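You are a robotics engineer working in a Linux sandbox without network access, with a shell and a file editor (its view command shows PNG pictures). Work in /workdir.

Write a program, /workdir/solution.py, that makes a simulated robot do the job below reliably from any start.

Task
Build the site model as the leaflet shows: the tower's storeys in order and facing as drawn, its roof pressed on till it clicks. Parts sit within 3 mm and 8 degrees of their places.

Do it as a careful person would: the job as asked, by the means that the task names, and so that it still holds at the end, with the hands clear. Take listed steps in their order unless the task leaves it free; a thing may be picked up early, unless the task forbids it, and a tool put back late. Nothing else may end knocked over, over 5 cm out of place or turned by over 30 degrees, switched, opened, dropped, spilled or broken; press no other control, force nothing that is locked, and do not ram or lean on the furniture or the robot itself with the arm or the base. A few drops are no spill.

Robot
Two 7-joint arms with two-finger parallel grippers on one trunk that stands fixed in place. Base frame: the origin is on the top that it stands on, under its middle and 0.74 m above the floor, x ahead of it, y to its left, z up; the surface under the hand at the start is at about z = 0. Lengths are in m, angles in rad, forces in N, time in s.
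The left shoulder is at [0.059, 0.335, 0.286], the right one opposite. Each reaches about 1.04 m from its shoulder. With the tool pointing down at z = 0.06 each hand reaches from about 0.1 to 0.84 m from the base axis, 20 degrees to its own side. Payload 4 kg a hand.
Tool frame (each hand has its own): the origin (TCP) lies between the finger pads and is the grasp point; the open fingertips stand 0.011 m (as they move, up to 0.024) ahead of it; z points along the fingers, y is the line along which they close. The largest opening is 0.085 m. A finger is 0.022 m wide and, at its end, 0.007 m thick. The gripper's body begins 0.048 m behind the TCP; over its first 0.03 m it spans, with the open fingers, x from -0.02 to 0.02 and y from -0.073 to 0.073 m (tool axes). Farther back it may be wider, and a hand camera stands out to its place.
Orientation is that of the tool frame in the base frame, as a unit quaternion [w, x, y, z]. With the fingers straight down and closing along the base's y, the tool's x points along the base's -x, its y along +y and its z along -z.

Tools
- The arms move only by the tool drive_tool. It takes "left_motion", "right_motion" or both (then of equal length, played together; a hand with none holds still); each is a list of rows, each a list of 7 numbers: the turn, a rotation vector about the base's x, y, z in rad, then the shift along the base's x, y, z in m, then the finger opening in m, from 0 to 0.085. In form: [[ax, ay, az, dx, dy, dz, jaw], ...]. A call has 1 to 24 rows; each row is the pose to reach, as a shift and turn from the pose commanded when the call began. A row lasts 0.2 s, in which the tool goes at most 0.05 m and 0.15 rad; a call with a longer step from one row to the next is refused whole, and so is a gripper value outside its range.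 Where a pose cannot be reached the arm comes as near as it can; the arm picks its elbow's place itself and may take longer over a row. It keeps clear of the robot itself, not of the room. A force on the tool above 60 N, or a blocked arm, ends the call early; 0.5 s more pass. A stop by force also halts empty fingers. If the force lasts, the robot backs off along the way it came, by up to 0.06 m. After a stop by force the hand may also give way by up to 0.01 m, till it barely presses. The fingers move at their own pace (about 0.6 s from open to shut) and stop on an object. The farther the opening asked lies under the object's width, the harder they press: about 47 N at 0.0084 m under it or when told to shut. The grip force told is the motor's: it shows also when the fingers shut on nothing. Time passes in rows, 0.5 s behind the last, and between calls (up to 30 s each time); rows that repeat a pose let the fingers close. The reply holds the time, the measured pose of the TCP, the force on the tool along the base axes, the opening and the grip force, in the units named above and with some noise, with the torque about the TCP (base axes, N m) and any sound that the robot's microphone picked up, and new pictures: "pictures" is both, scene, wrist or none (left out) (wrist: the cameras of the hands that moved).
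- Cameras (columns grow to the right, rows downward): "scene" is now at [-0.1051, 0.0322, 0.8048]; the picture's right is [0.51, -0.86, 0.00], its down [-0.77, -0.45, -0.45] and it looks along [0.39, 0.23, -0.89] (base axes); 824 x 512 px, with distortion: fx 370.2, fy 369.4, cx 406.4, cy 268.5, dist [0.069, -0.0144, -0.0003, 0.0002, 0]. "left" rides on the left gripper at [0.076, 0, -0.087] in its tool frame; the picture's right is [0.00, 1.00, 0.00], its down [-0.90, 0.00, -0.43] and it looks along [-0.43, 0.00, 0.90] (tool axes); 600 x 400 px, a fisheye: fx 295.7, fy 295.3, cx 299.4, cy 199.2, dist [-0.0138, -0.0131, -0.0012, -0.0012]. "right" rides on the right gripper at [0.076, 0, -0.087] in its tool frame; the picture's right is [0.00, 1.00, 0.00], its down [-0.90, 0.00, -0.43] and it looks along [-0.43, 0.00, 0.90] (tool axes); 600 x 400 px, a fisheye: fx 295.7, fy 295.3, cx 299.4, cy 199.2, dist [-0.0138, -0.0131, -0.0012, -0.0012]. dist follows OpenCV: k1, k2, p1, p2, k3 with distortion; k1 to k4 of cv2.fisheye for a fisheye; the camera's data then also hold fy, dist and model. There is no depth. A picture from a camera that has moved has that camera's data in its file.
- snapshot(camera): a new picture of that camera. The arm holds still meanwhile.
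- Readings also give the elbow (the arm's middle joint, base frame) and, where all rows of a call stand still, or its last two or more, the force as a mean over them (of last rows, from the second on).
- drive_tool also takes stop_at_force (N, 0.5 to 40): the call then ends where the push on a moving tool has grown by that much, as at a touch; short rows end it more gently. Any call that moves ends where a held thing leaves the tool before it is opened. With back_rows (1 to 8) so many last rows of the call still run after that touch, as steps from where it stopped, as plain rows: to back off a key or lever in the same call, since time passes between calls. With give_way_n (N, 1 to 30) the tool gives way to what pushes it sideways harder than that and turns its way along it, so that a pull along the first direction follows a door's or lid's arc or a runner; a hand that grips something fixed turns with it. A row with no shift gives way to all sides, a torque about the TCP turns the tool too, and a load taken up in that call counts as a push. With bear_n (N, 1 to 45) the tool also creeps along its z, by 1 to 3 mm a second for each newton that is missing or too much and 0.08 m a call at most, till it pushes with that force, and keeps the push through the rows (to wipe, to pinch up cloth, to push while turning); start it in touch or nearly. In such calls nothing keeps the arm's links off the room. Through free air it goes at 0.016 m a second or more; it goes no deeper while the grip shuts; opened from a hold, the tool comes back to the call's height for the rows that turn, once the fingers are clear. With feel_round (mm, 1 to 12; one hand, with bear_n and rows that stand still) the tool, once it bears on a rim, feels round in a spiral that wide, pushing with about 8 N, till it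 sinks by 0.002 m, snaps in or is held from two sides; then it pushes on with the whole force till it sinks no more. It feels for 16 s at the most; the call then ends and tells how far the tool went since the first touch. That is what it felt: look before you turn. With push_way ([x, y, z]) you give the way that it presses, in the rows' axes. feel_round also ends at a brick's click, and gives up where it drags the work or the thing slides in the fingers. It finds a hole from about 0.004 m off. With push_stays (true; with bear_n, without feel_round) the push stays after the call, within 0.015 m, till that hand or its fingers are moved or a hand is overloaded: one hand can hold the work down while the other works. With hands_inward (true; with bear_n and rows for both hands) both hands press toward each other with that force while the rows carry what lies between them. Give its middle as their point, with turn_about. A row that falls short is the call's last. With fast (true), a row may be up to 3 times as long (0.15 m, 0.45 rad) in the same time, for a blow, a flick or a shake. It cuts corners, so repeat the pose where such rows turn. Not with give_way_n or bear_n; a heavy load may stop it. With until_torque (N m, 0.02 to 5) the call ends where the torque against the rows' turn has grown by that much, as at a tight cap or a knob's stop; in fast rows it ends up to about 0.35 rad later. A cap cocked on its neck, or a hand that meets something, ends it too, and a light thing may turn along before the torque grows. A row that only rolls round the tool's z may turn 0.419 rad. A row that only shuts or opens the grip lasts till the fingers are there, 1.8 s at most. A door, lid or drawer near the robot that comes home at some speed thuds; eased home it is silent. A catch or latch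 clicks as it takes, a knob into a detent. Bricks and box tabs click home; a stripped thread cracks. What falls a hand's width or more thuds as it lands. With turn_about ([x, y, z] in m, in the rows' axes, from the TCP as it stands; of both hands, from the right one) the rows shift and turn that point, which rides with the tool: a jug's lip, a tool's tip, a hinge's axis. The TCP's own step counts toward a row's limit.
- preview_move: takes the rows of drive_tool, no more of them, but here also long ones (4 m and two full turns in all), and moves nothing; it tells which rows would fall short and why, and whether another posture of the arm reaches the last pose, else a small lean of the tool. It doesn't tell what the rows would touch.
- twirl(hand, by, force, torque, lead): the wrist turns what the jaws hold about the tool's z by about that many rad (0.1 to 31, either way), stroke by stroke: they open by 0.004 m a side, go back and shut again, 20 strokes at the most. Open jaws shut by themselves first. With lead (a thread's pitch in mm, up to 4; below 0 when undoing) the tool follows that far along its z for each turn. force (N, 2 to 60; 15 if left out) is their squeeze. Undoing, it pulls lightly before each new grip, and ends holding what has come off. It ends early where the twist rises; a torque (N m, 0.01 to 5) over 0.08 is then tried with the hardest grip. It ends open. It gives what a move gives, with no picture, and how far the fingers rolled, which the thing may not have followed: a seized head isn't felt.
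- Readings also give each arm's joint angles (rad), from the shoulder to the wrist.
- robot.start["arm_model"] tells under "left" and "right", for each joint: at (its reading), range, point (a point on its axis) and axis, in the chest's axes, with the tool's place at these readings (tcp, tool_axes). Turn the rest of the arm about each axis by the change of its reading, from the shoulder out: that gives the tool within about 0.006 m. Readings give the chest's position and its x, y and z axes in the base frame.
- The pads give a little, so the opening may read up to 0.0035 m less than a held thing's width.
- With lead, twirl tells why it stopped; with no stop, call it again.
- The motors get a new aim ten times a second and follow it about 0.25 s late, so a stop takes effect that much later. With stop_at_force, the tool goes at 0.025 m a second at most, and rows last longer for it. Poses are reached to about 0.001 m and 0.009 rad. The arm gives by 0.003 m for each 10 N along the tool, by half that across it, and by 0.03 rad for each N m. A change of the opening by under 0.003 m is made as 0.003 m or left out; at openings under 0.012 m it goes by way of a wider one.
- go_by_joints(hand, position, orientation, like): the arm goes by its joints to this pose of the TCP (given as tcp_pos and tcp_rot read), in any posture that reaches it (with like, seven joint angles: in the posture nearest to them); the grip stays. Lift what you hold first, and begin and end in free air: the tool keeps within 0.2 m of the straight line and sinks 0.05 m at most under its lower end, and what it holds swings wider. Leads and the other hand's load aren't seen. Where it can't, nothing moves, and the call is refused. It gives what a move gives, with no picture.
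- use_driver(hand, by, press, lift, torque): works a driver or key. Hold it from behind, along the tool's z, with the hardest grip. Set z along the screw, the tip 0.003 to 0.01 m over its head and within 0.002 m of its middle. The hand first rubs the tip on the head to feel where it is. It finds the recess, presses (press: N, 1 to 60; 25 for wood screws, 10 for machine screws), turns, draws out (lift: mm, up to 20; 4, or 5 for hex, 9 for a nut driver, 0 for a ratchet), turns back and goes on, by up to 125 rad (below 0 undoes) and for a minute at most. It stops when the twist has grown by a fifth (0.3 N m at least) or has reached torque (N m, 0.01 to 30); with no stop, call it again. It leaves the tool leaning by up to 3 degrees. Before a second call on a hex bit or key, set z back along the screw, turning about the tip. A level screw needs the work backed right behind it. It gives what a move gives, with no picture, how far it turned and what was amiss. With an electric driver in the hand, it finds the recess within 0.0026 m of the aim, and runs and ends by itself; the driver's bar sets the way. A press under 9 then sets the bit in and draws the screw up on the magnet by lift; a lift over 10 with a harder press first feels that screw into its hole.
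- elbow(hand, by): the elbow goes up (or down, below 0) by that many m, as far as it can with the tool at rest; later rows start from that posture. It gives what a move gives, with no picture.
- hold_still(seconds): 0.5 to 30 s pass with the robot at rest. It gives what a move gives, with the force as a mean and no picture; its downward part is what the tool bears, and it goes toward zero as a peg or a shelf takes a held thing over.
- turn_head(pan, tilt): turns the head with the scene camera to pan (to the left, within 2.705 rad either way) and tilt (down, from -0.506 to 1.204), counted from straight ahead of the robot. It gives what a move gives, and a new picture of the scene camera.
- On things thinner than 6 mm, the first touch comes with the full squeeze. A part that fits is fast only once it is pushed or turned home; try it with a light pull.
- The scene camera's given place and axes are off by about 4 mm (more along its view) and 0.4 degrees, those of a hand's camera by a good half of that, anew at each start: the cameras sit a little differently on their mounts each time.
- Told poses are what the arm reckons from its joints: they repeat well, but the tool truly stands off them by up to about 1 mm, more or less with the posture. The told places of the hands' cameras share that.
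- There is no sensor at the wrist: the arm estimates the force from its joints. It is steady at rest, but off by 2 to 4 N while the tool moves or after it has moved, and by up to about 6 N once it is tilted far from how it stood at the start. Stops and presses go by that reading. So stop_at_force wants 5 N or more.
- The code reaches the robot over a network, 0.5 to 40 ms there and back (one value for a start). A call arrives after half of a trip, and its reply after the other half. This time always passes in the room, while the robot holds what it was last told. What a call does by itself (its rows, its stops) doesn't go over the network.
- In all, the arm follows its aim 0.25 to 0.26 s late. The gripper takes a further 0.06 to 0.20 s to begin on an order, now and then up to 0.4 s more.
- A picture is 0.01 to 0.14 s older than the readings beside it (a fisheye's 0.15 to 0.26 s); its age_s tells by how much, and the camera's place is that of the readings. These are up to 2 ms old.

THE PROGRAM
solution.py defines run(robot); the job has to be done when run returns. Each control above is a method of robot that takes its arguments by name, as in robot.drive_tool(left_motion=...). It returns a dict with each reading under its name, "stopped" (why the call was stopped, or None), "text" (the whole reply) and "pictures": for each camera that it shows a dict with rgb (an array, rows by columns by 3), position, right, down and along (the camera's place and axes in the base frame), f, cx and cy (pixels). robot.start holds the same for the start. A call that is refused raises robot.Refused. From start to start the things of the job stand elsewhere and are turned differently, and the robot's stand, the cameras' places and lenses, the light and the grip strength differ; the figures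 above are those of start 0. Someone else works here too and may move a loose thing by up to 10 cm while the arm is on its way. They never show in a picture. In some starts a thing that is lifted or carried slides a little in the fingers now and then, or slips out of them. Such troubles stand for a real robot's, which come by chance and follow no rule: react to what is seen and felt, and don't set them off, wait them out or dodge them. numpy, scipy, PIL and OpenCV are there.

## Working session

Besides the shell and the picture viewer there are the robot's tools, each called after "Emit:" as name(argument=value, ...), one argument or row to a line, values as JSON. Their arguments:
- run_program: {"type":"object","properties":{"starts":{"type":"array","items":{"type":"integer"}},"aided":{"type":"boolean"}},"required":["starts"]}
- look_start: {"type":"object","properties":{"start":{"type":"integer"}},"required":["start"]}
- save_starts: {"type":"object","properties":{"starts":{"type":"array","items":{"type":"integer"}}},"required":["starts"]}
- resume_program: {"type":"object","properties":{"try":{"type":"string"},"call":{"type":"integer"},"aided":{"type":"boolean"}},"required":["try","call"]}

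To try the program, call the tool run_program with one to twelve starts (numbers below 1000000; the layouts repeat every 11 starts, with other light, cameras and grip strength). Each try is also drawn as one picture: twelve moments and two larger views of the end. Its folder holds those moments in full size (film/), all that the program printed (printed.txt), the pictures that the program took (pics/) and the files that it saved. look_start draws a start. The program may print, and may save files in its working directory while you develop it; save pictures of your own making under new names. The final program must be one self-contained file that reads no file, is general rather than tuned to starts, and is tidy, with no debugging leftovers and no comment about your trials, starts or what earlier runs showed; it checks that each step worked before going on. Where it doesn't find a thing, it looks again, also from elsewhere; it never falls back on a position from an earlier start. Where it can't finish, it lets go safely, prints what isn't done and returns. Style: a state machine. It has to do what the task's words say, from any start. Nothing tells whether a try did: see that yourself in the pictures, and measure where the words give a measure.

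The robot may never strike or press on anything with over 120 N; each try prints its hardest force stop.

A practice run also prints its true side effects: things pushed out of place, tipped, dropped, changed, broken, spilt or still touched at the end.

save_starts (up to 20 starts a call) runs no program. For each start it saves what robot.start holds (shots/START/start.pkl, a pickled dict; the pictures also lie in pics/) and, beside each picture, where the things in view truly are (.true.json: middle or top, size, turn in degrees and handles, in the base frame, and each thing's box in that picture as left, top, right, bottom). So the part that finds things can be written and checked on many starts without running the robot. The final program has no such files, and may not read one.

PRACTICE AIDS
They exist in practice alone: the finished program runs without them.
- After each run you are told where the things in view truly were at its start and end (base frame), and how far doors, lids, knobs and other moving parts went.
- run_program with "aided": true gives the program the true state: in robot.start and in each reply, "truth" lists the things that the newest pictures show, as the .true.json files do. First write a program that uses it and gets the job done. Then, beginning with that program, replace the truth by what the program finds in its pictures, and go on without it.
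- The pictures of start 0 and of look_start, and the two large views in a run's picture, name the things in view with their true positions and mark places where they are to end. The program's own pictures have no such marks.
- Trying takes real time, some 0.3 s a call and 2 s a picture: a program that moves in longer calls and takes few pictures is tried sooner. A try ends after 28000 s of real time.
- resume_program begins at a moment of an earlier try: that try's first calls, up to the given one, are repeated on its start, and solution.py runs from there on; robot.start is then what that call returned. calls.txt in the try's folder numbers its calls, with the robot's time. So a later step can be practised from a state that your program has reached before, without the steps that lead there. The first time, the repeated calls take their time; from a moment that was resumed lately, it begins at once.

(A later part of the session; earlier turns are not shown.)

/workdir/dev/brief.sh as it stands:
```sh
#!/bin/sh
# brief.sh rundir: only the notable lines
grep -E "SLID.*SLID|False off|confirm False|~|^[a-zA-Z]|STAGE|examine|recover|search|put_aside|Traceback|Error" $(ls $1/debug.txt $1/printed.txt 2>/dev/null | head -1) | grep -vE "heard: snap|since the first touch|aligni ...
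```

```bash
cd /workdir && sh dev/brief.sh runs/049_start415 260 | head -30; ls runs/049_start415; sed -n 1,80p runs/049_start415/debug.txt | cut -c1-220
```

```text
      ~ stopped in row 5 (right hand): the held thing left the tool; the commanded pose is now the measured one
grip: the part slipped out of the fingers
[ 64.7] recover (cpu 0.5) lacking []
[118.6] choose (cpu 1.0) >>> pink right cost 9.0 w18 tilt 0 STAGE [0.22 0.07 0.  ] at [ 413. -460.   17.] up 1.00
FORCED SLIP of green at [ 302. -321.  224.]
carry_over: forced
[277.6] recover (cpu 0.3) lacking []
[296.6] examine (cpu 6.5) green [ 276. -575.   33.] up 1.00 m0.86 green [ 273. -306.   42.] up 0.02 m0.67
nudge: there is no way to take the tree
[309.1] recover (cpu 0.3) lacking []
[330.9] examine (cpu 0.6) green [ 276. -575.   33.] up 1.00 m0.86 green [ 273. -306.   42.] up 0.01 m0.74
nudge: there is no way to take the tree
[345.4] recover (cpu 0.3) lacking []
[361.6] examine (cpu 0.6) green [ 276. -575.   33.] up 1.00 m0.86 green [ 273. -307.   42.] up 0.01 m0.74
nudge: there is no way to take the tree
[377.0] recover (cpu 0.3) lacking []
[392.8] examine (cpu 0.6) green [ 276. -575.   33.] up 1.00 m0.86 green [ 273. -306.   42.] up 0.01 m0.77
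nudge: there is no way to take the tree
[408.6] recover (cpu 0.4) lacking []
[428.1] examine (cpu 0.7) green [ 276. -575.   33.] up 1.00 m0.86 green [ 273. -306.   42.] up 0.01 m0.78
nudge: there is no way to take the tree
[444.7] recover (cpu 0.3) lacking []
[463.2] examine (cpu 0.7) green [ 276. -575.   33.] up 1.00 m0.86 green [ 273. -307.   42.] up 0.01 m0.77
nudge: there is no way to take the tree
[480.4] recover (cpu 0.3) lacking []
[499.5] examine (cpu 0.7) green [ 276. -575.   33.] up 1.00 m0.86 green [ 273. -306.   42.] up 0.01 m0.77
nudge: there is no way to take the tree
[516.5] recover (cpu 0.4) lacking []
[536.8] examine (cpu 0.7) green [ 276. -575.   33.] up 1.00 m0.86 green [ 273. -306.   42.] up 0.01 m0.76
nudge: there is no way to take the tree
calls.txt
debug.txt
film
film.png
log.pkl
pics
printed.txt
solution.py
[  0.0] find_bench (cpu 0.6) 
    elbow [0.7 0.3 0.5] -> [0.7 0.3 0.5] tool [-0.1 -0.6 -0.2  0.2  0.  -0.3] F [2.2, -1.1, -1.8] 
    elbow [-0.2  0.4  0.5] -> [-0.2  0.4  0.5] tool [0. 0. 0. 0. 0. 0.] F [0.0, 0.1, 0.0] 
    elbow [ 0.7  0.6 -0.6] -> [ 0.7  0.6 -0.5] tool [ 0.  -0.3  0.1  0.   0.   0. ] F [-0.2, -0.2, -0.6] 
[  0.0] survey (cpu 12.9) mount [-0.54 -0.22 -1.28 -0.1   0.04 -0.01]
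    yellow [ 477. -373.   20.] yaw 86 tilt 3 m0.73 c0.77
    purple [ 353. -622.   30.] yaw 11 tilt 1 m0.72 c0.82
    pink [ 413. -460.   17.] yaw 23 tilt 0 m0.74 c0.87
    green [ 276. -575.   33.] yaw 10 tilt 0 m0.86 c0.81
    green [ 201. -493.   33.] yaw 10 tilt 0 m0.94 c0.72
    green [ 139. -312.   24.] yaw 9 tilt 0 m0.93 c0.49
    orange [ 429. -104.   20.] yaw 87 tilt 1 m0.67 c0.98
    teal [238. -57.  20.] yaw -88 tilt 0 m0.73 c0.73
    blue [322. -49.  19.] yaw 70 tilt 0 m0.69 c0.69
    red [406.   9.  24.] yaw 107 tilt 0 m0.79 c0.84
    white [  43. -187.   12.] yaw 13 tilt 0 m0.80 c0.97
    white [ 466. -175.   16.] yaw -13 tilt 9 m0.82 c0.86
[ 42.5] choose (cpu 0.6) >>> yellow right cost 4.8 w36 tilt 7 direct at [ 477. -373.   20.] up 1.00
[ 42.5] reach (cpu 0.5) m0.94 c0.94 q [-0.3  0.6 -0.2  1.9  0.1  0.7 -1.5]
    #9 confirm True [ 0.38 -0.25  0.48 -0.04  0.18 -0.16] m0.97 c0.95
      ~ stopped in row 5 (right hand): the held thing left the tool; the commanded pose is now the measured one
grip: the part slipped out of the fingers
[ 64.7] recover (cpu 0.5) lacking []
[ 70.3] choose (cpu 0.4) >>> yellow right cost 4.5 w36 tilt 7 direct at [ 476. -378.   19.] up 1.00
[ 70.3] reach (cpu 0.5) m0.95 c0.95 q [-0.4  0.6 -0.2  1.9 -0.   0.7 -1.5]
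    #12 confirm True [-0.03 -0.23  0.38 -0.21  0.01 -0.15] m0.96 c0.93
[ 73.9] grip (cpu 0.1) opening 36.1 force 45
[ 81.1] carry_over (cpu 0.1)  q [-0.6  0.4 -0.3  2.3 -0.1  0.5 -1.2]
    feel 6: True [-0.19 -0.2  -0.11 -0.21 -0.01  0.13] F [0.3, 0.3, 0.4]
    #15 in place yellow: True off [-0.14  0.2   0.02  0.05  0.05  0.08] m0.90 s73
[ 91.6] choose (cpu 0.7) >>> purple right cost 3.0 w50 tilt 15 direct at [ 353. -622.   30.] up 1.00
[ 91.6] reach (cpu 0.5) m0.82 c0.90 q [-1.   0.5 -0.   2.  -0.5  0.6 -1.5]
    #17 confirm True [-0.44 -0.36  0.34  0.29  0.18 -0.24] m0.87 c0.85
[ 96.1] grip (cpu 0.1) opening 49.0 force 40
[102.6] carry_over (cpu 0.1)  q [-0.7  0.4 -0.5  2.4  0.2  0.6 -0.4]
    feel 6: True [-0.16 -0.37  0.8  -0.2   0.03 -0.1 ] F [-1.8, 0.5, 0.8]
    #20 in place purple: True off [-0.46  0.19  0.33  0.31  0.18 -0.44] m0.68 s63
[118.6] choose (cpu 1.0) >>> pink right cost 9.0 w18 tilt 0 STAGE [0.22 0.07 0.  ] at [ 413. -460.   17.] up 1.00
    elbow [-0.8  0.4 -0.5] -> [-0.5  0.3 -0.2] tool [-0.1  0.1 -0.1  0.   0.1  0. ] F [-1.5, 0.0, -0.6] 
[118.6] reach (cpu 0.3) m0.96 c0.95 q [-0.6  0.5 -0.3  2.   0.2  0.6  0.5]
    #22 confirm True [ 0.64  0.23  0.38  0.32 -0.32  0.07] m0.98 c0.92
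[124.7] grip (cpu 0.2) opening 17.9 force 46
    elbow [-0.   0.5 -0.4] -> [ 0.2  0.5 -0.1] tool [-0.5 -0.4  0.7 -0.3 -0.2  0. ] F [0.0, 0.3, 0.6] 
[131.6] carry_over (cpu 0.1)  q [ 1.1  0.7 -0.2  1.9  0.2  0.6 -0.3]
    feel 6: True [ 0.18  0.41  1.06 -0.12 -0.09  0.11] F [-0.2, -0.8, 1.2]
[141.4] set_down (cpu 0.1) 
[147.1] choose (cpu 0.4) >>> pink left cost 4.5 w18 tilt -7 direct at [218.  70.   9.] up 1.00
    elbow [1.  0.7 0.5] -> [0.9 0.6 0.2] tool [ 0.3  1.3  1.   0.  -0.1  0. ] F [3.2, 1.3, -0.2] 
    elbow [ 0.9  1.  -0.5] -> [ 0.9  1.  -0.4] tool [0.1 0.  0.  0.  0.  0. ] F [0.7, 0.0, -0.5] 
[147.1] reach (cpu 1.7) m0.92 c0.77 q [ 1.6  0.5  0.6  2.2 -0.3  0.6 -1.9]
    #29 confirm True [ 0.41  0.68  0.54 -0.09  0.02 -0.03] m0.90 c0.63
[181.1] grip (cpu 0.1) opening 17.9 force 46
    elbow [1.6 0.5 0.6] -> [1.5 0.5 0.4] tool [ 0.2  0.  -0.2 -0.1  0.1  0. ] F [2.4, 0.9, 0.2] 
[188.1] carry_over (cpu 0.1)  q [ 1.2  0.9 -0.3  1.1  0.2  1.   0.2]
    feel 6: True [ 0.11 -0.39  1.7  -0.02 -0.11  0.07] F [3.9, 1.7, 1.5]
    feel 8: True [ 0.01 -0.49  1.7  -0.02 -0.11  0.07] F [4.0, 2.5, 0.9]
    feel 12: True [ 0.31 -0.99  1.7   0.06  0.14  0.05] F [3.1, 1.9, 1.0]
    feel 16: True [ 0.31 -1.09  1.7  -0.1   0.14  0.05] F [2.0, 2.1, 2.5]
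    #32 in place pink: True off [ 0.29 -0.56  0.45 -0.37 -0.11 -0.03] m0.91 s63
[210.6] choose (cpu 5.0) >>> green left cost 2.2 w24 tilt 22 direct at [ 139. -312.   24.] up 1.00
[210.6] reach (cpu 0.3) m0.95 c0.64 q [ 1.2  1.  -0.1  0.9 -0.3  1.3 -1.3]
    #34 confirm True [-0.01  0.51  0.17  0.09  0.29  1.28] m0.91 c-0.08
[220.4] grip (cpu 0.1) opening 23.6 force 44
    elbow [ 1.   0.9 -0.5] -> [ 1.1  0.9 -0.2] tool [ 0.2  0.4 -0.5  0.1  0.   0.1] F [4.4, -0.6, -0.3] 
[227.4] carry_over (cpu 1.5)  q [ 1.2  0.9 -0.2  1.2  0.6  0.8  2.2]
    feel 6: True [-0.19 -0.54 -0.04  0.02  0.07  0.09] F [2.5, 1.7, 1.6]
    #37 in place green: True off [-0.08 -0.26 -0.09 -0.58 -2.7  -0.17] m0.88 s29
[249.9] choose (cpu 3.6) >>> green left cost 2.2 w24 tilt 29 direct at [ 201. -493.   33.] up 1.00
[249.9] reach (cpu 0.7) m0.97 c0.68 q [ 1.4  1.2  0.3  0.7 -0.7  1.  -2.2]
    #39 confirm True [ 0.18 -0.04  0.84 -0.05 -0.09 -1.62] m0.82 c0.26
[265.0] grip (cpu 0.2) opening 23.6 force 45
FORCED SLIP of green at [ 302. -321.  224.]
carry_over: forced
[277.6] recover (cpu 0.3) lacking []
[282.8] choose (cpu 5.0) >>> green right cost 3.7 w24 tilt 29 direct at [ 270. -304.   55.] up 1.00
[282.8] reach (cpu 1.6) m0.64 c0.52 q [ 0.1  0.4  0.2  2.2 -0.3  1.1 -0.2]
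[296.6] choose (cpu 5.1) 
[296.6] examine (cpu 6.5) green [ 276. -575.   33.] up 1.00 m0.86 green [ 273. -306.   42.] up 0.02 m0.67
[309.1] choose (cpu 10.4) 
nudge: there is no way to take the tree
```

```bash
cd /workdir && cat src/l_crew.py
```

```text
# ------------------------------------------------------------------ both arms

class Move:
    """One carry of a thing: by which arm and grip, from which twin of its pose, with what gap beside it, and where to.

    The goal is told in the plate's frame if there is a place, else in the base frame.
    """

    def __init__(self, thing, arm, index, twin, gap, place, goal, cost):
        self.thing, self.kind, self.arm, self.gap, self.cost = thing, thing.kind, arm, gap, cost
        self.grip, self.width = thing.kind.grips[0][index], thing.kind.grips[1][index]
        self.twin, self.place, self.goal = twin, place, goal

    @property
    def pick(self):
        return self.thing.estimate.pose @ self.twin @ self.grip

    @property
    def entry(self):
        return self.place.entry if self.place else 0.0


def cheapest(moves):
    return min(moves, key=lambda move: move.cost)


class Crew:
    """The two arms, of which one works while the other is parked: their ways, their views and their grips."""

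    HEADROOM = 0.068  # the height over which a hand travels
    SWITCH = 1.2  # what it costs to change arms
    WOUND = 1.2  # the angle of the third joint from which an arm is too far from the planned postures

    def __init__(self, robot):
        self.arms = [Arm(robot, name) for name in ('left', 'right')]
        self.site = Site([arm.chain for arm in self.arms])
        self.arm = None

    def other(self, arm):
        return self.arms[arm is self.arms[0]]

    def room(self, arm, *without, closer=0.0):
        """The room for an arm, if it may come that much closer than usual to the large things.

        While it is not the working arm, the one that is counts as parked.
        """
        site, other = self.site, self.other(arm)
        tool, angles = other.tool, other.angles[None]
        if other is self.arm:
            tool = self.parking(other)
            angles = other.chain.solve(tool[None])[0]
        small = site.bench.small_blocks() if site.bench else Blocks.of((-2000, 2000), (-2000, 2000), (-100, 0))
        for thing in site.things:
            if thing not in without and not thing.holder:
                small += thing.kind.blocks.at(site.pose_of(thing))
        large = (head_blocks() + other.chain.pedestal() + other.chain.links(angles).at(np.eye(4), 0.015)
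                 + Blocks.of((-100, 100), (-80, 80), (-310, 25), 50, tool))
        if site.bench:
            large += site.bench.large_blocks()
        return Room(arm.chain, small, large.at(np.eye(4), -closer), arm.shunned)

    def route(self, arm, goal, jaw):
        """A clear way for the hand, with what it holds, while its fingers go to a new opening; or None."""
        hand = hand_blocks(min(arm.opening, WIDEST))
        if arm.held:
            hand += arm.held.kind.blocks.at(arm.held.estimate.pose)
        elif abs(jaw - arm.opening) > 5 * MM:
            hand += hand_blocks(jaw)[:12]
        headroom = self.HEADROOM if self.site.bench else 0.2
        return self.room(arm).route(arm.angles, arm.tool, goal, hand, headroom, arm.trail)

    def travel(self, arm, goal, jaw=None):
        """Take the hand to a pose in free air. Tells whether there was a way; if held up on it, go back."""
        arm.raise_elbow()
        if abs(arm.angles[2]) > self.WOUND:
            arm.unwind()
        legs = self.route(arm, goal, jaw or arm.jaw)
        if legs:
            arm.jaw, arm.trail = jaw or arm.jaw, [leg[-1] for leg in reversed(legs)] + arm.trail[:30]
            try:
                arm.follow(legs, 0.03 if arm.held else 0.045)
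            except HeldUp:
                arm.shunned.append(goal)
                arm.retrace(legs)
                raise
        return bool(legs)

    def parking(self, arm):
        """A pose high up and to the arm's own side, as far as the walls allow."""
        foot = arm.chain.foot
        middle = self.site.bench.board[1, 3] if self.site.bench else -foot[1]
        aside = np.clip(1.7 * foot[1], middle - 0.62, middle + 0.62) - foot[1]
        bearing = np.arcsin(aside / 0.3)
        return frame(foot + (0.3 * np.cos(bearing), aside, 0.45), turn(Z * bearing) @ turn(X * np.pi))

    def park(self, arm):
        goal = self.parking(arm)
        if np.linalg.norm(difference(goal, arm.tool)[:3]) > 0.02 and not self.travel(arm, goal):
            raise Trouble(f'the {arm.name} arm has no clear way to park')

    def use(self, arm):
        """Make this arm the working one, with its camera calibrated. Gives the views that this took."""
        if arm is not self.arm:
            self.park(self.other(arm))
            self.arm = arm
        return [] if arm.calibrated else self.calibrate_camera()

    def lookouts(self, arm, point, distance, bearing, slant):
        """The few best tool poses from which an arm's camera sees a point, at about that slant from above.

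        bearing, counted from the arm's own direction, is the side of the hand on which the camera should be.
        """
        room = self.room(arm)
        axes, yaw, _, roll = pointing_down(np.arange(-180, 180, 15), np.arange(-45, 31, 15), (-20, 0, 20))
        sight = axes @ unit(np.array([-0.3, 0, 0.95]))
        tools = frame(point - distance * sight - axes @ CAMERA, axes)
        angles, slack, room_left = room.check(tools, hand_blocks(WIDEST), 0.014)
        hidden = Blocks.rod(point - 0.045 * sight, point - distance * sight, 0).gaps(room.small) < 5 * MM
        cost = (3 * (np.arccos(-sight[:, 2]) - slant) ** 2 + ramp(slack, 0.3, 0) + np.abs(roll) + 1.5 * hidden
                + 0.25 * np.abs(angles - arm.chain.solve(arm.tool[None])[0]).max(1) + room.wariness(tools))
        if bearing is not None:
            cost += 2 * (1 - np.cos(yaw - bearing - np.arctan2(*(point - arm.chain.foot)[1::-1])))
        cost[(room_left < 0.014) | (tools[:, 2, 3] < self.HEADROOM + 0.025)] = np.inf
        return [tools[k] for k in np.argsort(cost)[:4] if np.isfinite(cost[k])]

    def look_at(self, point, distance, bearing=None, slant=0.0):
        """The working arm's view of a point, in a list; it is empty if the hand cannot get there."""
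        for tool in self.lookouts(self.arm, point, distance, bearing, slant):
            if self.travel(self.arm, tool, WIDEST):
                return [self.arm.look()]
        return []

    def look_aslant(self, point, distance, bearing):
        """A view of a point from one side, in a list: by the other arm, if the working one cannot get there."""
        wish = point, distance, bearing, 0.45
        views = self.look_at(*wish)
        if not views and self.lookouts(self.other(self.arm), *wish):
            self.use(self.other(self.arm))
            views = self.look_at(*wish)
        return views

    def calibrate_camera(self):
        """Look at the plate from three sides to learn how the working arm's camera sits on its mount."""
        arm, site = self.arm, self.site
        views, fits = [], []
        side = np.sign(np.cross(site.bench.plate.pose[:3, 3] - arm.chain.foot, arm.tool[:3, 0])[2]) or 1
        for bearing, distance in ((1.7, 0.3), (0, 0.27), (-1.7, 0.3), (-0.8, 0.34), (0.8, 0.34)):
            for view in self.look_at(site.bench.plate.pose[:3, 3], distance, side * bearing) if len(views) < 3 else []:
                if site.sight_plate(view, spread(5, 2)):
                    views.append(view)
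                    fits.append(site.sight_plate(view, spread(5, 2)))
        if len(views) < 2 or not all(fits):
            raise Trouble('the plate is not in sight')
        arm.mount, pose = calibrate(views, fits)
        arm.calibrated = True
        site.bench.plate = Estimate(levelled(pose, pose[2, 3]), spread(0.5, 0.1))
        for view in views:
            view.remount(arm.mount)
        return views

    def picks(self, arm, thing, gap):
        """For each grip what it costs this arm to take the thing by it, and from which twin of its pose."""
        here = arm.chain.solve(arm.tool[None])[0]
        cost, twins = grip_costs(self.room(arm, thing), thing.kind, thing.estimate.pose, gap, here=here)
        return cost + thing.kind.grips[2] + self.SWITCH * (arm is not self.arm), twins

    def plan(self, things, places, gap):
        """The best move toward filling the hardest of the places, by way of a regrip if need be; or None."""
        kind, plate = things[0].kind, self.site.bench.plate.pose
        puts, moves = {place: {} for place in places}, {place: [] for place in places}
        for arm in (self.arm, self.other(self.arm)):
            room, picks = self.room(arm, *things), [self.picks(arm, thing, gap) for thing in things]
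            for place in places:
                cost, goals = grip_costs(room, kind, plate @ place.pose, RELEASE_GAP, max(HOVER, place.entry + 0.02))
                put = cost + view_costs(kind)
                puts[place][arm] = put + kind.grips[2]
                for thing, (pick, twins) in zip(things, picks):
                    total = pick + put
                    k = np.argmin(total)
                    moves[place].append(Move(thing, arm, k, twins[k], gap, place, place.pose @ goals[k], total[k]))
            best = max((cheapest(moves[place]) for place in places), key=lambda move: move.cost)
            if best.cost < 3.5:
                break
        if best.cost > 6 and np.isfinite(list(puts[best.place].values())).any():
            best = cheapest([best] + [move for thing in things for move in self.regrips(thing, gap, puts[best.place])])
        return best if np.isfinite(best.cost) else None

    def clearing(self, things, places):
        """A move that takes a loose part away from beside the things or their places; or None."""
        site, plate = self.site, self.site.bench.plate.pose
        needed = [site.middle_of(thing) for thing in things] + [(plate @ place.pose)[:3, 3] for place in places]
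        away = {other: np.linalg.norm(site.middle_of(other) - needed, axis=1).min()
                for other in site.loose() if other not in things}
        for other in sorted(away, key=away.get):
            if away[other] < 0.12:
                move = cheapest(self.regrips(other, RELEASE_GAP, {}))
                if np.isfinite(move.cost):
                    return move
        return None

    def nudges(self, thing):
        """Ways to push a thing that no grip fits out into the open: each a cost, an arm, and two tool poses."""
        kind, pose = thing.kind, thing.estimate.pose
        if any(np.isfinite(self.picks(arm, thing, RELEASE_GAP)[0]).any() for arm in self.arms):
            return
        bulk = (pose @ kind.blocks.poses[0])[:3, 3]
        axes = pointing_down(np.arange(0, 360, 20), (-45, -30, 0, 30), (-25, 0, 25))[0]
        tools, widths = frame(axes @ Z * (MM - fingertip(SHUT)), axes), np.full(len(axes), SHUT)
        for arm, way in product(self.arms, turn(np.arange(0, 360, 15)[:, None] * DEG * Z) @ X):
            room, end = self.room(arm, thing, closer=5 * MM), bulk + STROKE * way + 0.02 * Z
            path = shifted(pose, np.linspace(0, STROKE, 6)[:, None] * way + 4 * MM * Z)
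            gaps = clearance(kind.blocks, path, room.small + room.large)
            if gaps.min() < min(gaps[0], 2 * MM) - 2.5 * MM:
                continue
            free = Blocks.rod(end, end, 0).gaps(room.small[2:] + room.large, 0.06)[0]
            behind = ((bulk - carry(pose, kind.shape.corners)) @ way).max() + 0.02
            for aside in np.arange(-9, 10, 3) * MM:
                stops = frame(bulk + aside * np.cross(Z, way) + np.linspace(-behind, STROKE / 2, 6)[:, None] * way)
                costs = holding_costs(self.room(arm, closer=5 * MM), stops[:1], tools, widths, 0)[0]
                live = np.isfinite(costs)
                costs[live] += holding_costs(room, stops[1:], tools[live], widths[live], 0).max(0)
                k = np.argmin(costs)
                if np.isfinite(costs[k]):
                    yield costs[k] + 400 * abs(aside) - 200 * free, arm, stops[0] @ tools[k], stops[-1] @ tools[k]

    def pressing(self, roof):
        """An arm, and a tool pose in the roof's frame that sets its fingertips on both sides of the mast."""
        axes, _, pitch, _ = pointing_down(np.arange(0, 360, 90), np.arange(-32, 33, 8))
        edges = 11 * MM * np.sign(pitch)[:, None] * X + fingertip(STRADDLE) * Z
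        tools = frame(ROOF_TOP * MM * Z - np.einsum('nij,nj->ni', axes, edges), axes)
        pose = self.site.pose_of(roof)
        for arm in (self.arm, self.other(self.arm)):
            costs = holding_costs(self.room(arm, roof), pose[None], tools, np.full(len(tools), STRADDLE), 0)[0]
            costs += 0.15 * np.abs(arm.chain.solve(pose @ tools)[0] - arm.angles).max(1)
            if np.isfinite(costs.min()):
                return arm, tools[np.argmin(costs)]
        raise Trouble('there is no way to press the roof')

    def regrips(self, thing, gap, puts):
        """For each arm the best move that sets a thing down on a free spot, from where it can be taken better."""
        kind, tips = thing.kind, (90, 110) if thing.estimate.pose[2, 2] < -0.85 else (28, 90)
        stages = self.stages(thing, () if thing.estimate.upright else tips)
        upward = stages[:, 2, 2]
        onward = np.select([upward > 0.85, stages[:, 2, :3] @ thing.estimate.pose[2, :3] < 0.95], [30.0, 40.0], 60.0)
        for arm, put in puts.items():
            costs = stage_costs(self.room(arm, thing), kind, stages, put, FINGER_GAP)
            onward = np.minimum(onward, costs.min(1) + self.SWITCH * (arm is not self.arm))
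        onward += 4 * (upward < 0.99)
        for arm in self.arms:
            pick, twins = self.picks(arm, thing, gap)
            total = stage_costs(self.room(arm, thing), kind, stages, pick, RELEASE_GAP) + onward[:, None]
            stage, k = np.unravel_index(np.argmin(total), total.shape)
            yield Move(thing, arm, k, twins[k], gap, None, stages[stage], total[stage, k] + 1.5 + thing.regrips)

    def stages(self, thing, tips):
        """Poses of a thing on a free spot that suits both arms: upright, tipped by these degrees, or as it lies.

        Let go on an edge, it settles on the nearest face.
        """
        bench, kind = self.site.bench, thing.kind
        points = carry(bench.board, box(np.arange(-185, 126, 10), np.arange(-400, 401, 10), (0,)) * MM)
        beyond = bench.off_board(points).max(1)
        points[beyond > 0, 2] = bench.table
        points = points[np.abs(beyond) > 0.75 * kind.shape.radius + 5 * MM]
        room, probes = self.room(self.arm, thing), Blocks.rod(points + 0.02 * Z, points + 0.02 * Z, 0)
        free = np.minimum(probes.gaps(room.small[2:], 0.11), probes.gaps(room.large, 0.2) - 0.06)
        reach = np.linalg.norm(points[:, None, :2] - [arm.chain.foot[:2] for arm in self.arms], axis=2)
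        spot = points[np.argmax(free - 0.3 * np.abs(reach.min(1) - 0.36) - 0.5 * np.maximum(reach.max(1) - 0.68, 0))]
        bearings = turn(np.arange(0, 360, 15)[:, None] * DEG * Z)
        rests = [turn(tip * DEG * axis) for tip in tips if kind.steady or tip > 45 for axis in (X, -X, Y, -Y)]
        if not (thing.holder or thing.estimate.upright):
            rests.append(thing.estimate.pose[:3, :3])
        return np.concatenate([kind.lying(bearings @ rest, *spot) for rest in (np.eye(3), *rests)])
```

```bash
cd /workdir && cat src/m_build.py
```

```text
# ------------------------------------------------------------------ the job

def way_out(tool):
    """The way up along which open fingers pass the sides of what they straddle."""
    return unit(Z - tool[:3, 1] * tool[2, 1])


class Builder:
    """The state machine. Each state is a method that returns the next one; None ends the job.

    find_bench > survey > choose > reach > grip > carry_over > align > insert > release > verify > choose
    and at last press > inspect > retreat > report.
    search looks for a lost part, examine at one that lies oddly, and nudge frees one that lies wedged.
    set_down ends a carry to a free spot, from where the part can be taken better.
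    recover and put_aside follow any trouble; give_up ends the job after too many attempts at one step.
    """

    MOST_ATTEMPTS = 30  # at one step
    LAG = 1.2 * MM  # of a part's foot behind the tool, while it is dragged over a rim
    PROBES = np.array([(0.5, 0), (2, 0), (-1, 0), (1.2, 0.7), (1.2, -0.7), (3.3, 0), (-2.3, 0)]) * MM

    def __init__(self, robot):
        self.robot, self.crew = robot, Crew(robot)
        self.site = self.crew.site
        self.move = self.aim = self.seat = self.origin = None
        self.attempts = self.blocks = self.most_built = self.presses = 0
        self.clicked = False

    @property
    def arm(self):
        return self.crew.arm

    def run(self):
        """Go from state to state. Whatever fails in one, a state follows that gets the hand clear."""
        state, endings = self.find_bench, {self.give_up: self.retreat, self.retreat: self.report, self.report: None}
        while state:
            try:
                state = state()
            except Exception as trouble:
                print(f'{state.__name__}: {trouble}')
                if self.aim is not None and not isinstance(trouble, Slipped):
                    self.arm.shunned.append(self.aim)
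                self.attempts, self.aim = self.attempts + 1, None
                state = endings.get(state, self.recover)
            limit = self.MOST_ATTEMPTS + 4 * (state == self.recover)
            if state in (self.choose, self.recover) and self.attempts > limit:
                state = self.give_up

    def outlooks(self):
        """Views in which to seek the plate: those of the start, then from the parked hands, then of the turned head."""
        crew, pictures = self.crew, self.robot.start['pictures']
        yield [View(pictures['scene'])] + [arm.view(pictures[arm.name]) for arm in crew.arms]
        for arm in crew.arms:
            arm.rise(0.3 - arm.tool[2, 3])
        hindered = [arm for arm in crew.arms if not crew.travel(arm, crew.parking(arm))]
        for arm in hindered:
            crew.travel(arm, crew.parking(arm))
        yield [arm.look() for arm in crew.arms]
        for pan in (0.7, -0.7, 0.0):
            yield [View(self.robot.turn_head(pan=pan, tilt=1.1)['pictures']['scene'])]

    def travel(self, goal, jaw=None):
        if not self.crew.travel(self.arm, goal, jaw):
            raise Trouble(f'the {self.arm.name} arm has no clear way')

    def target(self, held, plate=None):
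        """The tool pose that takes the part, which lies at held in the tool frame, to its goal."""
        move = self.move
        goal = (plate or self.site.bench.plate).pose @ move.goal if move.place else move.goal
        return goal @ inverse(held)

    def height(self):
        """How far the held part is above its seat."""
        return self.arm.tool[2, 3] - self.seat[2, 3]

    def held_pose(self, view):
        """Where the part lies in the tool frame now."""
        if not self.arm.holds(self.move.width):
            raise Slipped('the part is no longer between the fingers')
        return inverse(self.arm.tool) @ self.site.sight_held(self.move.thing, view).pose

    def veered(self, held):
        """Whether the hand has to come at the seat in another way than planned, for which there must be room."""
        move, change = self.move, difference(self.seat, self.aim)
        if np.linalg.norm(change[:3]) < 6 * MM and np.linalg.norm(change[3:]) < 5 * DEG:
            return False
        cost = holding_costs(self.crew.room(self.arm), (self.seat @ held)[None], inverse(held)[None],
                             np.array([move.width]), RELEASE_GAP, max(HOVER, move.entry + 0.02))
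        self.attempts += 1
        if not np.isfinite(cost).all() or self.attempts > self.MOST_ATTEMPTS:
            raise Trouble('the part cannot be put down as it is held now')
        return True

    def sits(self, thing, views):
        """Whether a built-in thing is seen at its place, in these views or else from two other sides."""
        for bearing in (1.0, -1.0, None):
            if any(self.site.in_place(thing, view) for view in views):
                return True
            if bearing:
                views = self.crew.look_aslant(self.site.middle_of(thing), 0.24, bearing) or views
        self.site.unbuild(thing, views[0])
        print(f'the {thing.kind.colour} part is not at its place')
        return False

    # -- states

    def find_bench(self):
        """Find the plate, and with it the bench."""
        for views in self.outlooks():
            plate = best_of(list(filter(None, [find_plate([view], self.site.plate_shape) for view in views])))
            if plate:
                self.site.bench = Bench(Estimate(levelled(plate.pose, PLATE_TOP), plate.cov))
                return self.survey
        self.attempts += 10
        raise Trouble('the plate is not in sight')

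    def survey(self):
        """Look over the bench with the nearer arm: board, leaflets and parts."""
        crew, site, bench = self.crew, self.site, self.site.bench
        views = crew.use(min(crew.arms, key=lambda arm: np.linalg.norm(bench.board[:3, 3] - arm.chain.foot)))
        bench.board = Bench(bench.plate).board
        side = np.sign((carry(self.arm.tool, 0.2 * X) - bench.board[:3, 3])[1]) or 1
        for x, y in ((-0.2, 0.22), (0.03, 0.28), (0.06, 0), (0.03, -0.28), (-0.2, -0.22)):
            views += crew.look_at(carry(bench.board, (x, side * y, 0)), 0.33)
        bench.measure(views, site.bodies())
        site.hunt(views)
        return self.choose

    def choose(self):
        """Plan the move for the leaflet's next step."""
        crew, site, self.aim = self.crew, self.site, None
        steps, built = site.open_places(), sum(bool(thing.place) for thing in site.things)
        if built > self.most_built:
            self.most_built, self.attempts = built, 0
            for arm in crew.arms:
                arm.shunned = []
        self.attempts += 1
        if not steps:
            return self.inspect if self.clicked or self.presses >= 3 else self.press
        things = site.due()
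        if not things:
            return self.search
        move = crew.plan(things, steps[0], FINGER_GAP)
        if not (move and move.thing.estimate.upright) and not all(thing.examined for thing in things):
            return self.examine
        self.move = move or crew.plan(things, steps[0], RELEASE_GAP) or crew.clearing(things, steps[0])
        return self.reach if self.move else self.nudge

    def examine(self):
        """The parts that are needed next seem toppled or out of grasp: look at each from two sides."""
        crew, site = self.crew, self.site
        for thing in site.due():
            middle, thing.examined = site.middle_of(thing), True
            views = crew.look_aslant(middle, 0.2, -0.8) + crew.look_aslant(middle, 0.2, 0.8)
            views = [view for view in views if site.visible(view, thing) > 0.5]
            if views and not site.sight(thing, views):
                site.hunt(views)
        return self.choose

    def nudge(self):
        """No move serves the part that is needed next: if it lies wedged, push it gently out into the open."""
        name, nudges = self.site.open_places()[0][0].kind, []
        for thing in self.site.due():
            thing.examined = False
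            nudges += self.crew.nudges(thing)
        if not nudges:
            raise Trouble(f'there is no way to take the {name}')
        _, arm, start, end = min(nudges, key=lambda each: each[0])
        self.crew.use(arm)
        self.aim = start
        self.travel(shifted(start, Z * HOVER), SHUT)
        if arm.feel(start, 8) and arm.feel(start, 8) or arm.feel(end, 6) and arm.feel(end, 6):
            raise Trouble(f'the {name} cannot be pushed that way')
        return self.recover

    def search(self):
        """Look for the part that is needed next, all over the bench."""
        site = self.site
        name = site.open_places()[0][0].kind
        for x, y in ((0, 0), (0, 0.27), (-0.22, 0.25), (-0.22, -0.25), (0, -0.27), (0.1, -0.4), (0.1, 0.4), (-0.15, 0)):
            for view in self.crew.look_at(carry(site.bench.board, (x, y, 0)), 0.3):
                site.sight_plate(view)
                site.review(view)
            if site.loose(name):
                return self.choose
        self.attempts += 6
        self.crew.use(self.crew.other(self.arm))
        raise Trouble(f'the {name} is not to be found')

    def reach(self):
        """Hover over the part and look at it closely; plan anew if it is not as it was thought to be."""
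        move, site = self.move, self.site
        self.crew.use(move.arm)
        self.aim = move.pick
        self.travel(shifted(self.aim, way_out(self.aim) * HOVER), opened(move.width, move.gap))
        view = self.arm.look()
        site.sight_plate(view)
        there = site.sight(move.thing, [view])
        site.review(view, move.thing)
        if not there:
            print(f'the {move.kind.colour} part is not where it was')
            self.arm.shunned.append(self.aim)
            return self.choose
        change = difference(move.pick, self.aim)
        hand = hand_blocks(move.width)[:3] + hand_blocks(self.arm.jaw)
        room_left = self.crew.room(self.arm, move.thing).check(move.pick[None], hand)[2][0]
        if np.linalg.norm(change[:3]) > 8 * MM or np.linalg.norm(change[3:]) > 12 * DEG or room_left < 0.5 * MM:
            return self.choose
        return self.grip

    def grip(self):
        """Go down around the part, close the fingers and lift it."""
        move, thing, arm = self.move, self.move.thing, self.arm
        arm.go(shifted(move.pick, way_out(move.pick) * (HOVER - 0.008)))
        if arm.feel(move.pick, 10) and arm.feel(move.pick, 10) and arm.off(move.pick) > 3 * MM:
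            raise Trouble('the fingers met something on their way down')
        if not self.site.confirm(thing, arm.look()):
            raise Trouble('the part is not between the fingers')
        seen = Estimate(thing.estimate.pose @ move.twin, thing.estimate.cov).moved(inverse(arm.tool))
        arm.set_jaw(max(move.width - SQUEEZE, move.width / 2))
        if not arm.holds(move.width):
            raise Trouble('the fingers did not close on the part')
        lift, seat = 0.035, self.site.seat_under(thing, thing.estimate.pose)
        if seat:
            lift = max(lift, PLATE_TOP + seat.pose[2, 3] + seat.entry + 0.018 - thing.estimate.pose[2, 3])
        squared = nudged(inverse(move.grip), difference(seen.pose, inverse(move.grip)) * (1, 0, 1, 0, 1, 0))
        thing.estimate = Estimate(squared, seen.cov + spread((0.4, 1, 0.4), (0.6, 0.4, 0.6)))
        thing.holder, thing.gripped, thing.views, arm.held, arm.snapped = arm, squared, [], thing, False
        self.origin, self.blocks = self.site.pose_of(thing), 0
        arm.go(shifted(arm.tool, Z * lift), 0.012)
        return self.carry_over

    def carry_over(self):
        """Take the part to just above its goal."""
        move = self.move
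        self.aim = self.target(move.thing.estimate.pose)
        self.travel(shifted(self.aim, Z * (0.018 + move.entry)))
        return self.align if move.place else self.set_down

    def set_down(self):
        """Stand the part on its free spot."""
        arm = self.arm
        held = self.held_pose(arm.look())
        self.seat = self.target(held)
        if self.veered(held):
            return self.carry_over
        arm.go(shifted(self.seat, Z * 0.008))
        while arm.feel(shifted(self.seat, -Z * 0.004), 6, 0.002) and self.height() > 3 * MM and self.blocks < 3:
            self.blocks += 1
        self.move.thing.regrips += 1
        return self.release

    def align(self):
        """Bring the part over its seat, by pictures that show both.

        They tell poorly how far off a tree's foot is, so it is tried at each of PROBES: toward the camera, and aside.
        """
        arm, move = self.arm, self.move
        for height in (5 * MM, 3 * MM, 3 * MM):
            view = arm.look()
            held, plate = self.held_pose(view), self.site.sight_plate(view)
            if plate is None:
                raise Trouble('the plate is not in sight')
            self.seat = self.target(held, plate)
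            if self.veered(held):
                return self.carry_over
            if not move.kind.steady:
                nearer = unit((view.eye - arm.tool[:3, 3]) * (1, 1, 0))
                self.seat = shifted(self.seat, self.PROBES[self.blocks] @ [nearer, np.cross(Z, nearer)])
            goal = shifted(self.seat, Z * (move.entry + height))
            change = difference(goal, arm.tool)
            arm.go(goal, 0.01)
            if np.linalg.norm(change[:2]) < 1.2 * MM and np.linalg.norm(change[3:]) < DEG and abs(change[2]) < 4 * MM:
                break
        return self.insert

    def insert(self):
        """Lower the part into its seat. If it catches on the rim, aim anew.

        From the second time, feel round first; but not with a tree, which would swing in the fingers.
        """
        arm, place = self.arm, self.move.place
        for force in (6, 8):
            if self.height() > place.inside:
                arm.feel(shifted(self.seat, Z * max(place.entry - 12 * MM, -3 * MM)), force, 0.002)
        if self.height() > place.inside and self.blocks and self.move.kind.steady:
            arm.play([arm.tool], bear_n=8, feel_round=min(1 + self.blocks, 4), push_way=[0, 0, -1])
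            astray = (arm.tool - self.seat)[:3, 3] * (1, 1, 0)
            if self.height() < place.inside:
                self.seat = shifted(self.seat, unit(astray) * max(np.linalg.norm(astray) - self.LAG, 0))
                arm.feel(shifted(self.seat, Z * self.height()), 8)
        if self.height() > place.inside:
            self.blocks += 1
            arm.rise(place.entry + 4 * MM - self.height())
            if self.blocks == len(self.PROBES):
                raise Trouble('the part does not go into its seat')
            return self.align
        for force in (8, 12, 16):
            if self.height() > place.proud + 1.5 * MM:
                arm.feel(shifted(self.seat, -Z * 4 * MM), force)
        return self.release

    def release(self):
        """Let go of the part, and rise clear of it."""
        move, arm = self.move, self.arm
        arm.set_jaw(opened(move.width, RELEASE_GAP))
        move.thing.estimate = move.thing.estimate.loosened(spread(1, 2)).moved(arm.tool)
        move.thing.holder, move.thing.place, arm.held, self.aim = None, move.place, None, None
        if move.place and move.place.proud:
            self.clicked, self.presses = arm.snapped, 0
        arm.go(shifted(arm.tool, Z * max(0.045, move.entry + 0.012)), 0.012)
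        return self.verify

    def verify(self):
        """See whether the part stayed as it was put."""
        thing, views = self.move.thing, [self.arm.look()]
        if thing.place:
            self.sits(thing, views)
        else:
            self.site.sight(thing, views)
        return self.choose

    def press(self):
        """Set the fingertips on the roof and press till it clicks."""
        site = self.site
        roof = next(thing for thing in site.things if thing.place.proud)
        arm, tool = self.crew.pressing(roof)
        self.crew.use(arm)
        self.aim = site.pose_of(roof) @ tool
        self.travel(shifted(self.aim, Z * 0.03), STRADDLE)
        site.sight_plate(arm.look())
        self.seat, arm.snapped = site.pose_of(roof) @ tool, False
        arm.go(shifted(self.seat, Z * 0.024))
        for force in (8, 10):
            if self.height() > roof.place.inside:
                arm.feel(shifted(self.seat, -Z * 2 * MM), force, 0.003)
        for force in (18, 27, 36, 45):
            if not arm.snapped and self.height() < roof.place.inside:
                arm.play([arm.tool] * 10, bear_n=force, push_way=[0, 0, -1])
        self.clicked, self.presses, self.aim = arm.snapped, self.presses + 1, None
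        arm.rise(HOVER + 0.015)
        self.sits(roof, [arm.look()])
        return self.choose

    def inspect(self):
        """A last look at all that could have been knocked from its place."""
        views = self.crew.look_at(self.site.bench.plate.pose[:3, 3], 0.32) or [self.arm.look()]
        exposed = [thing for thing in self.site.things if 'storey' not in thing.place.kind]
        return self.retreat if all(self.sits(thing, views) for thing in exposed) else self.choose

    def recover(self):
        """After any trouble: get the hand clear, and see how things lie now."""
        arm, site = self.arm, self.site
        if site.bench is None or arm is None or not arm.calibrated and not site.things:
            return self.find_bench
        if arm.held and arm.holds(self.move.width):
            return self.put_aside
        spot = arm.tool[:3, 3] * (1, 1, 0)
        if arm.held:
            site.things.remove(arm.held)
            arm.held = None
        if self.move and arm.jaw < opened(self.move.width, RELEASE_GAP):
            arm.set_jaw(opened(self.move.width, RELEASE_GAP))
        arm.rise(HOVER)
        for view in self.crew.look_at(spot, 0.26) or [arm.look()]:
            site.sight_plate(view)
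            site.review(view)
        return self.choose

    def put_aside(self):
        """Set the held part down on a free spot, or else back where it was, to take it anew."""
        arm, move = self.arm, self.move
        if move.place and self.seat is not None and np.linalg.norm((arm.tool - self.seat)[:2, 3]) < 0.01:
            arm.rise(move.entry + 0.018 - self.height())
        stages, grip = self.crew.stages(move.thing, (28, 90)), inverse(move.thing.estimate.pose)
        costs = holding_costs(self.crew.room(arm), stages, grip[None], np.array([move.width]), RELEASE_GAP)[:, 0]
        best = np.argsort(costs + 8 * np.sqrt(np.abs(1 - stages[:, 2, 2])))[:3]
        for goal in (*stages[best[np.isfinite(costs[best])]], self.origin):
            if self.crew.route(arm, shifted(goal @ grip, Z * 0.018), arm.jaw):
                move.place, move.goal, self.blocks = None, goal, 0
                return self.carry_over
        return self.give_up

    def give_up(self):
        """Lower what is held till it rests, and let go."""
        arm = self.arm
        if arm and arm.held:
            arm.feel(shifted(arm.tool, -Z * arm.tool[2, 3]), 6)
            arm.set_jaw(opened(self.move.width, RELEASE_GAP))
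            self.site.things.remove(arm.held)
            arm.held = None
            arm.rise(HOVER)
        return self.retreat

    def retreat(self):
        """Take the hand clear of the work."""
        if self.arm:
            self.crew.park(self.arm)
        return self.report

    def report(self):
        """Tell how the job stands."""
        missing = [place.kind for step in self.site.open_places() for place in step]
        if missing:
            print('Not done: ' + ', '.join(missing))
        else:
            print('The model is built.' if self.clicked else 'Not done: the roof is on, but it did not click.')


def run(robot):
    Builder(robot).run()
```

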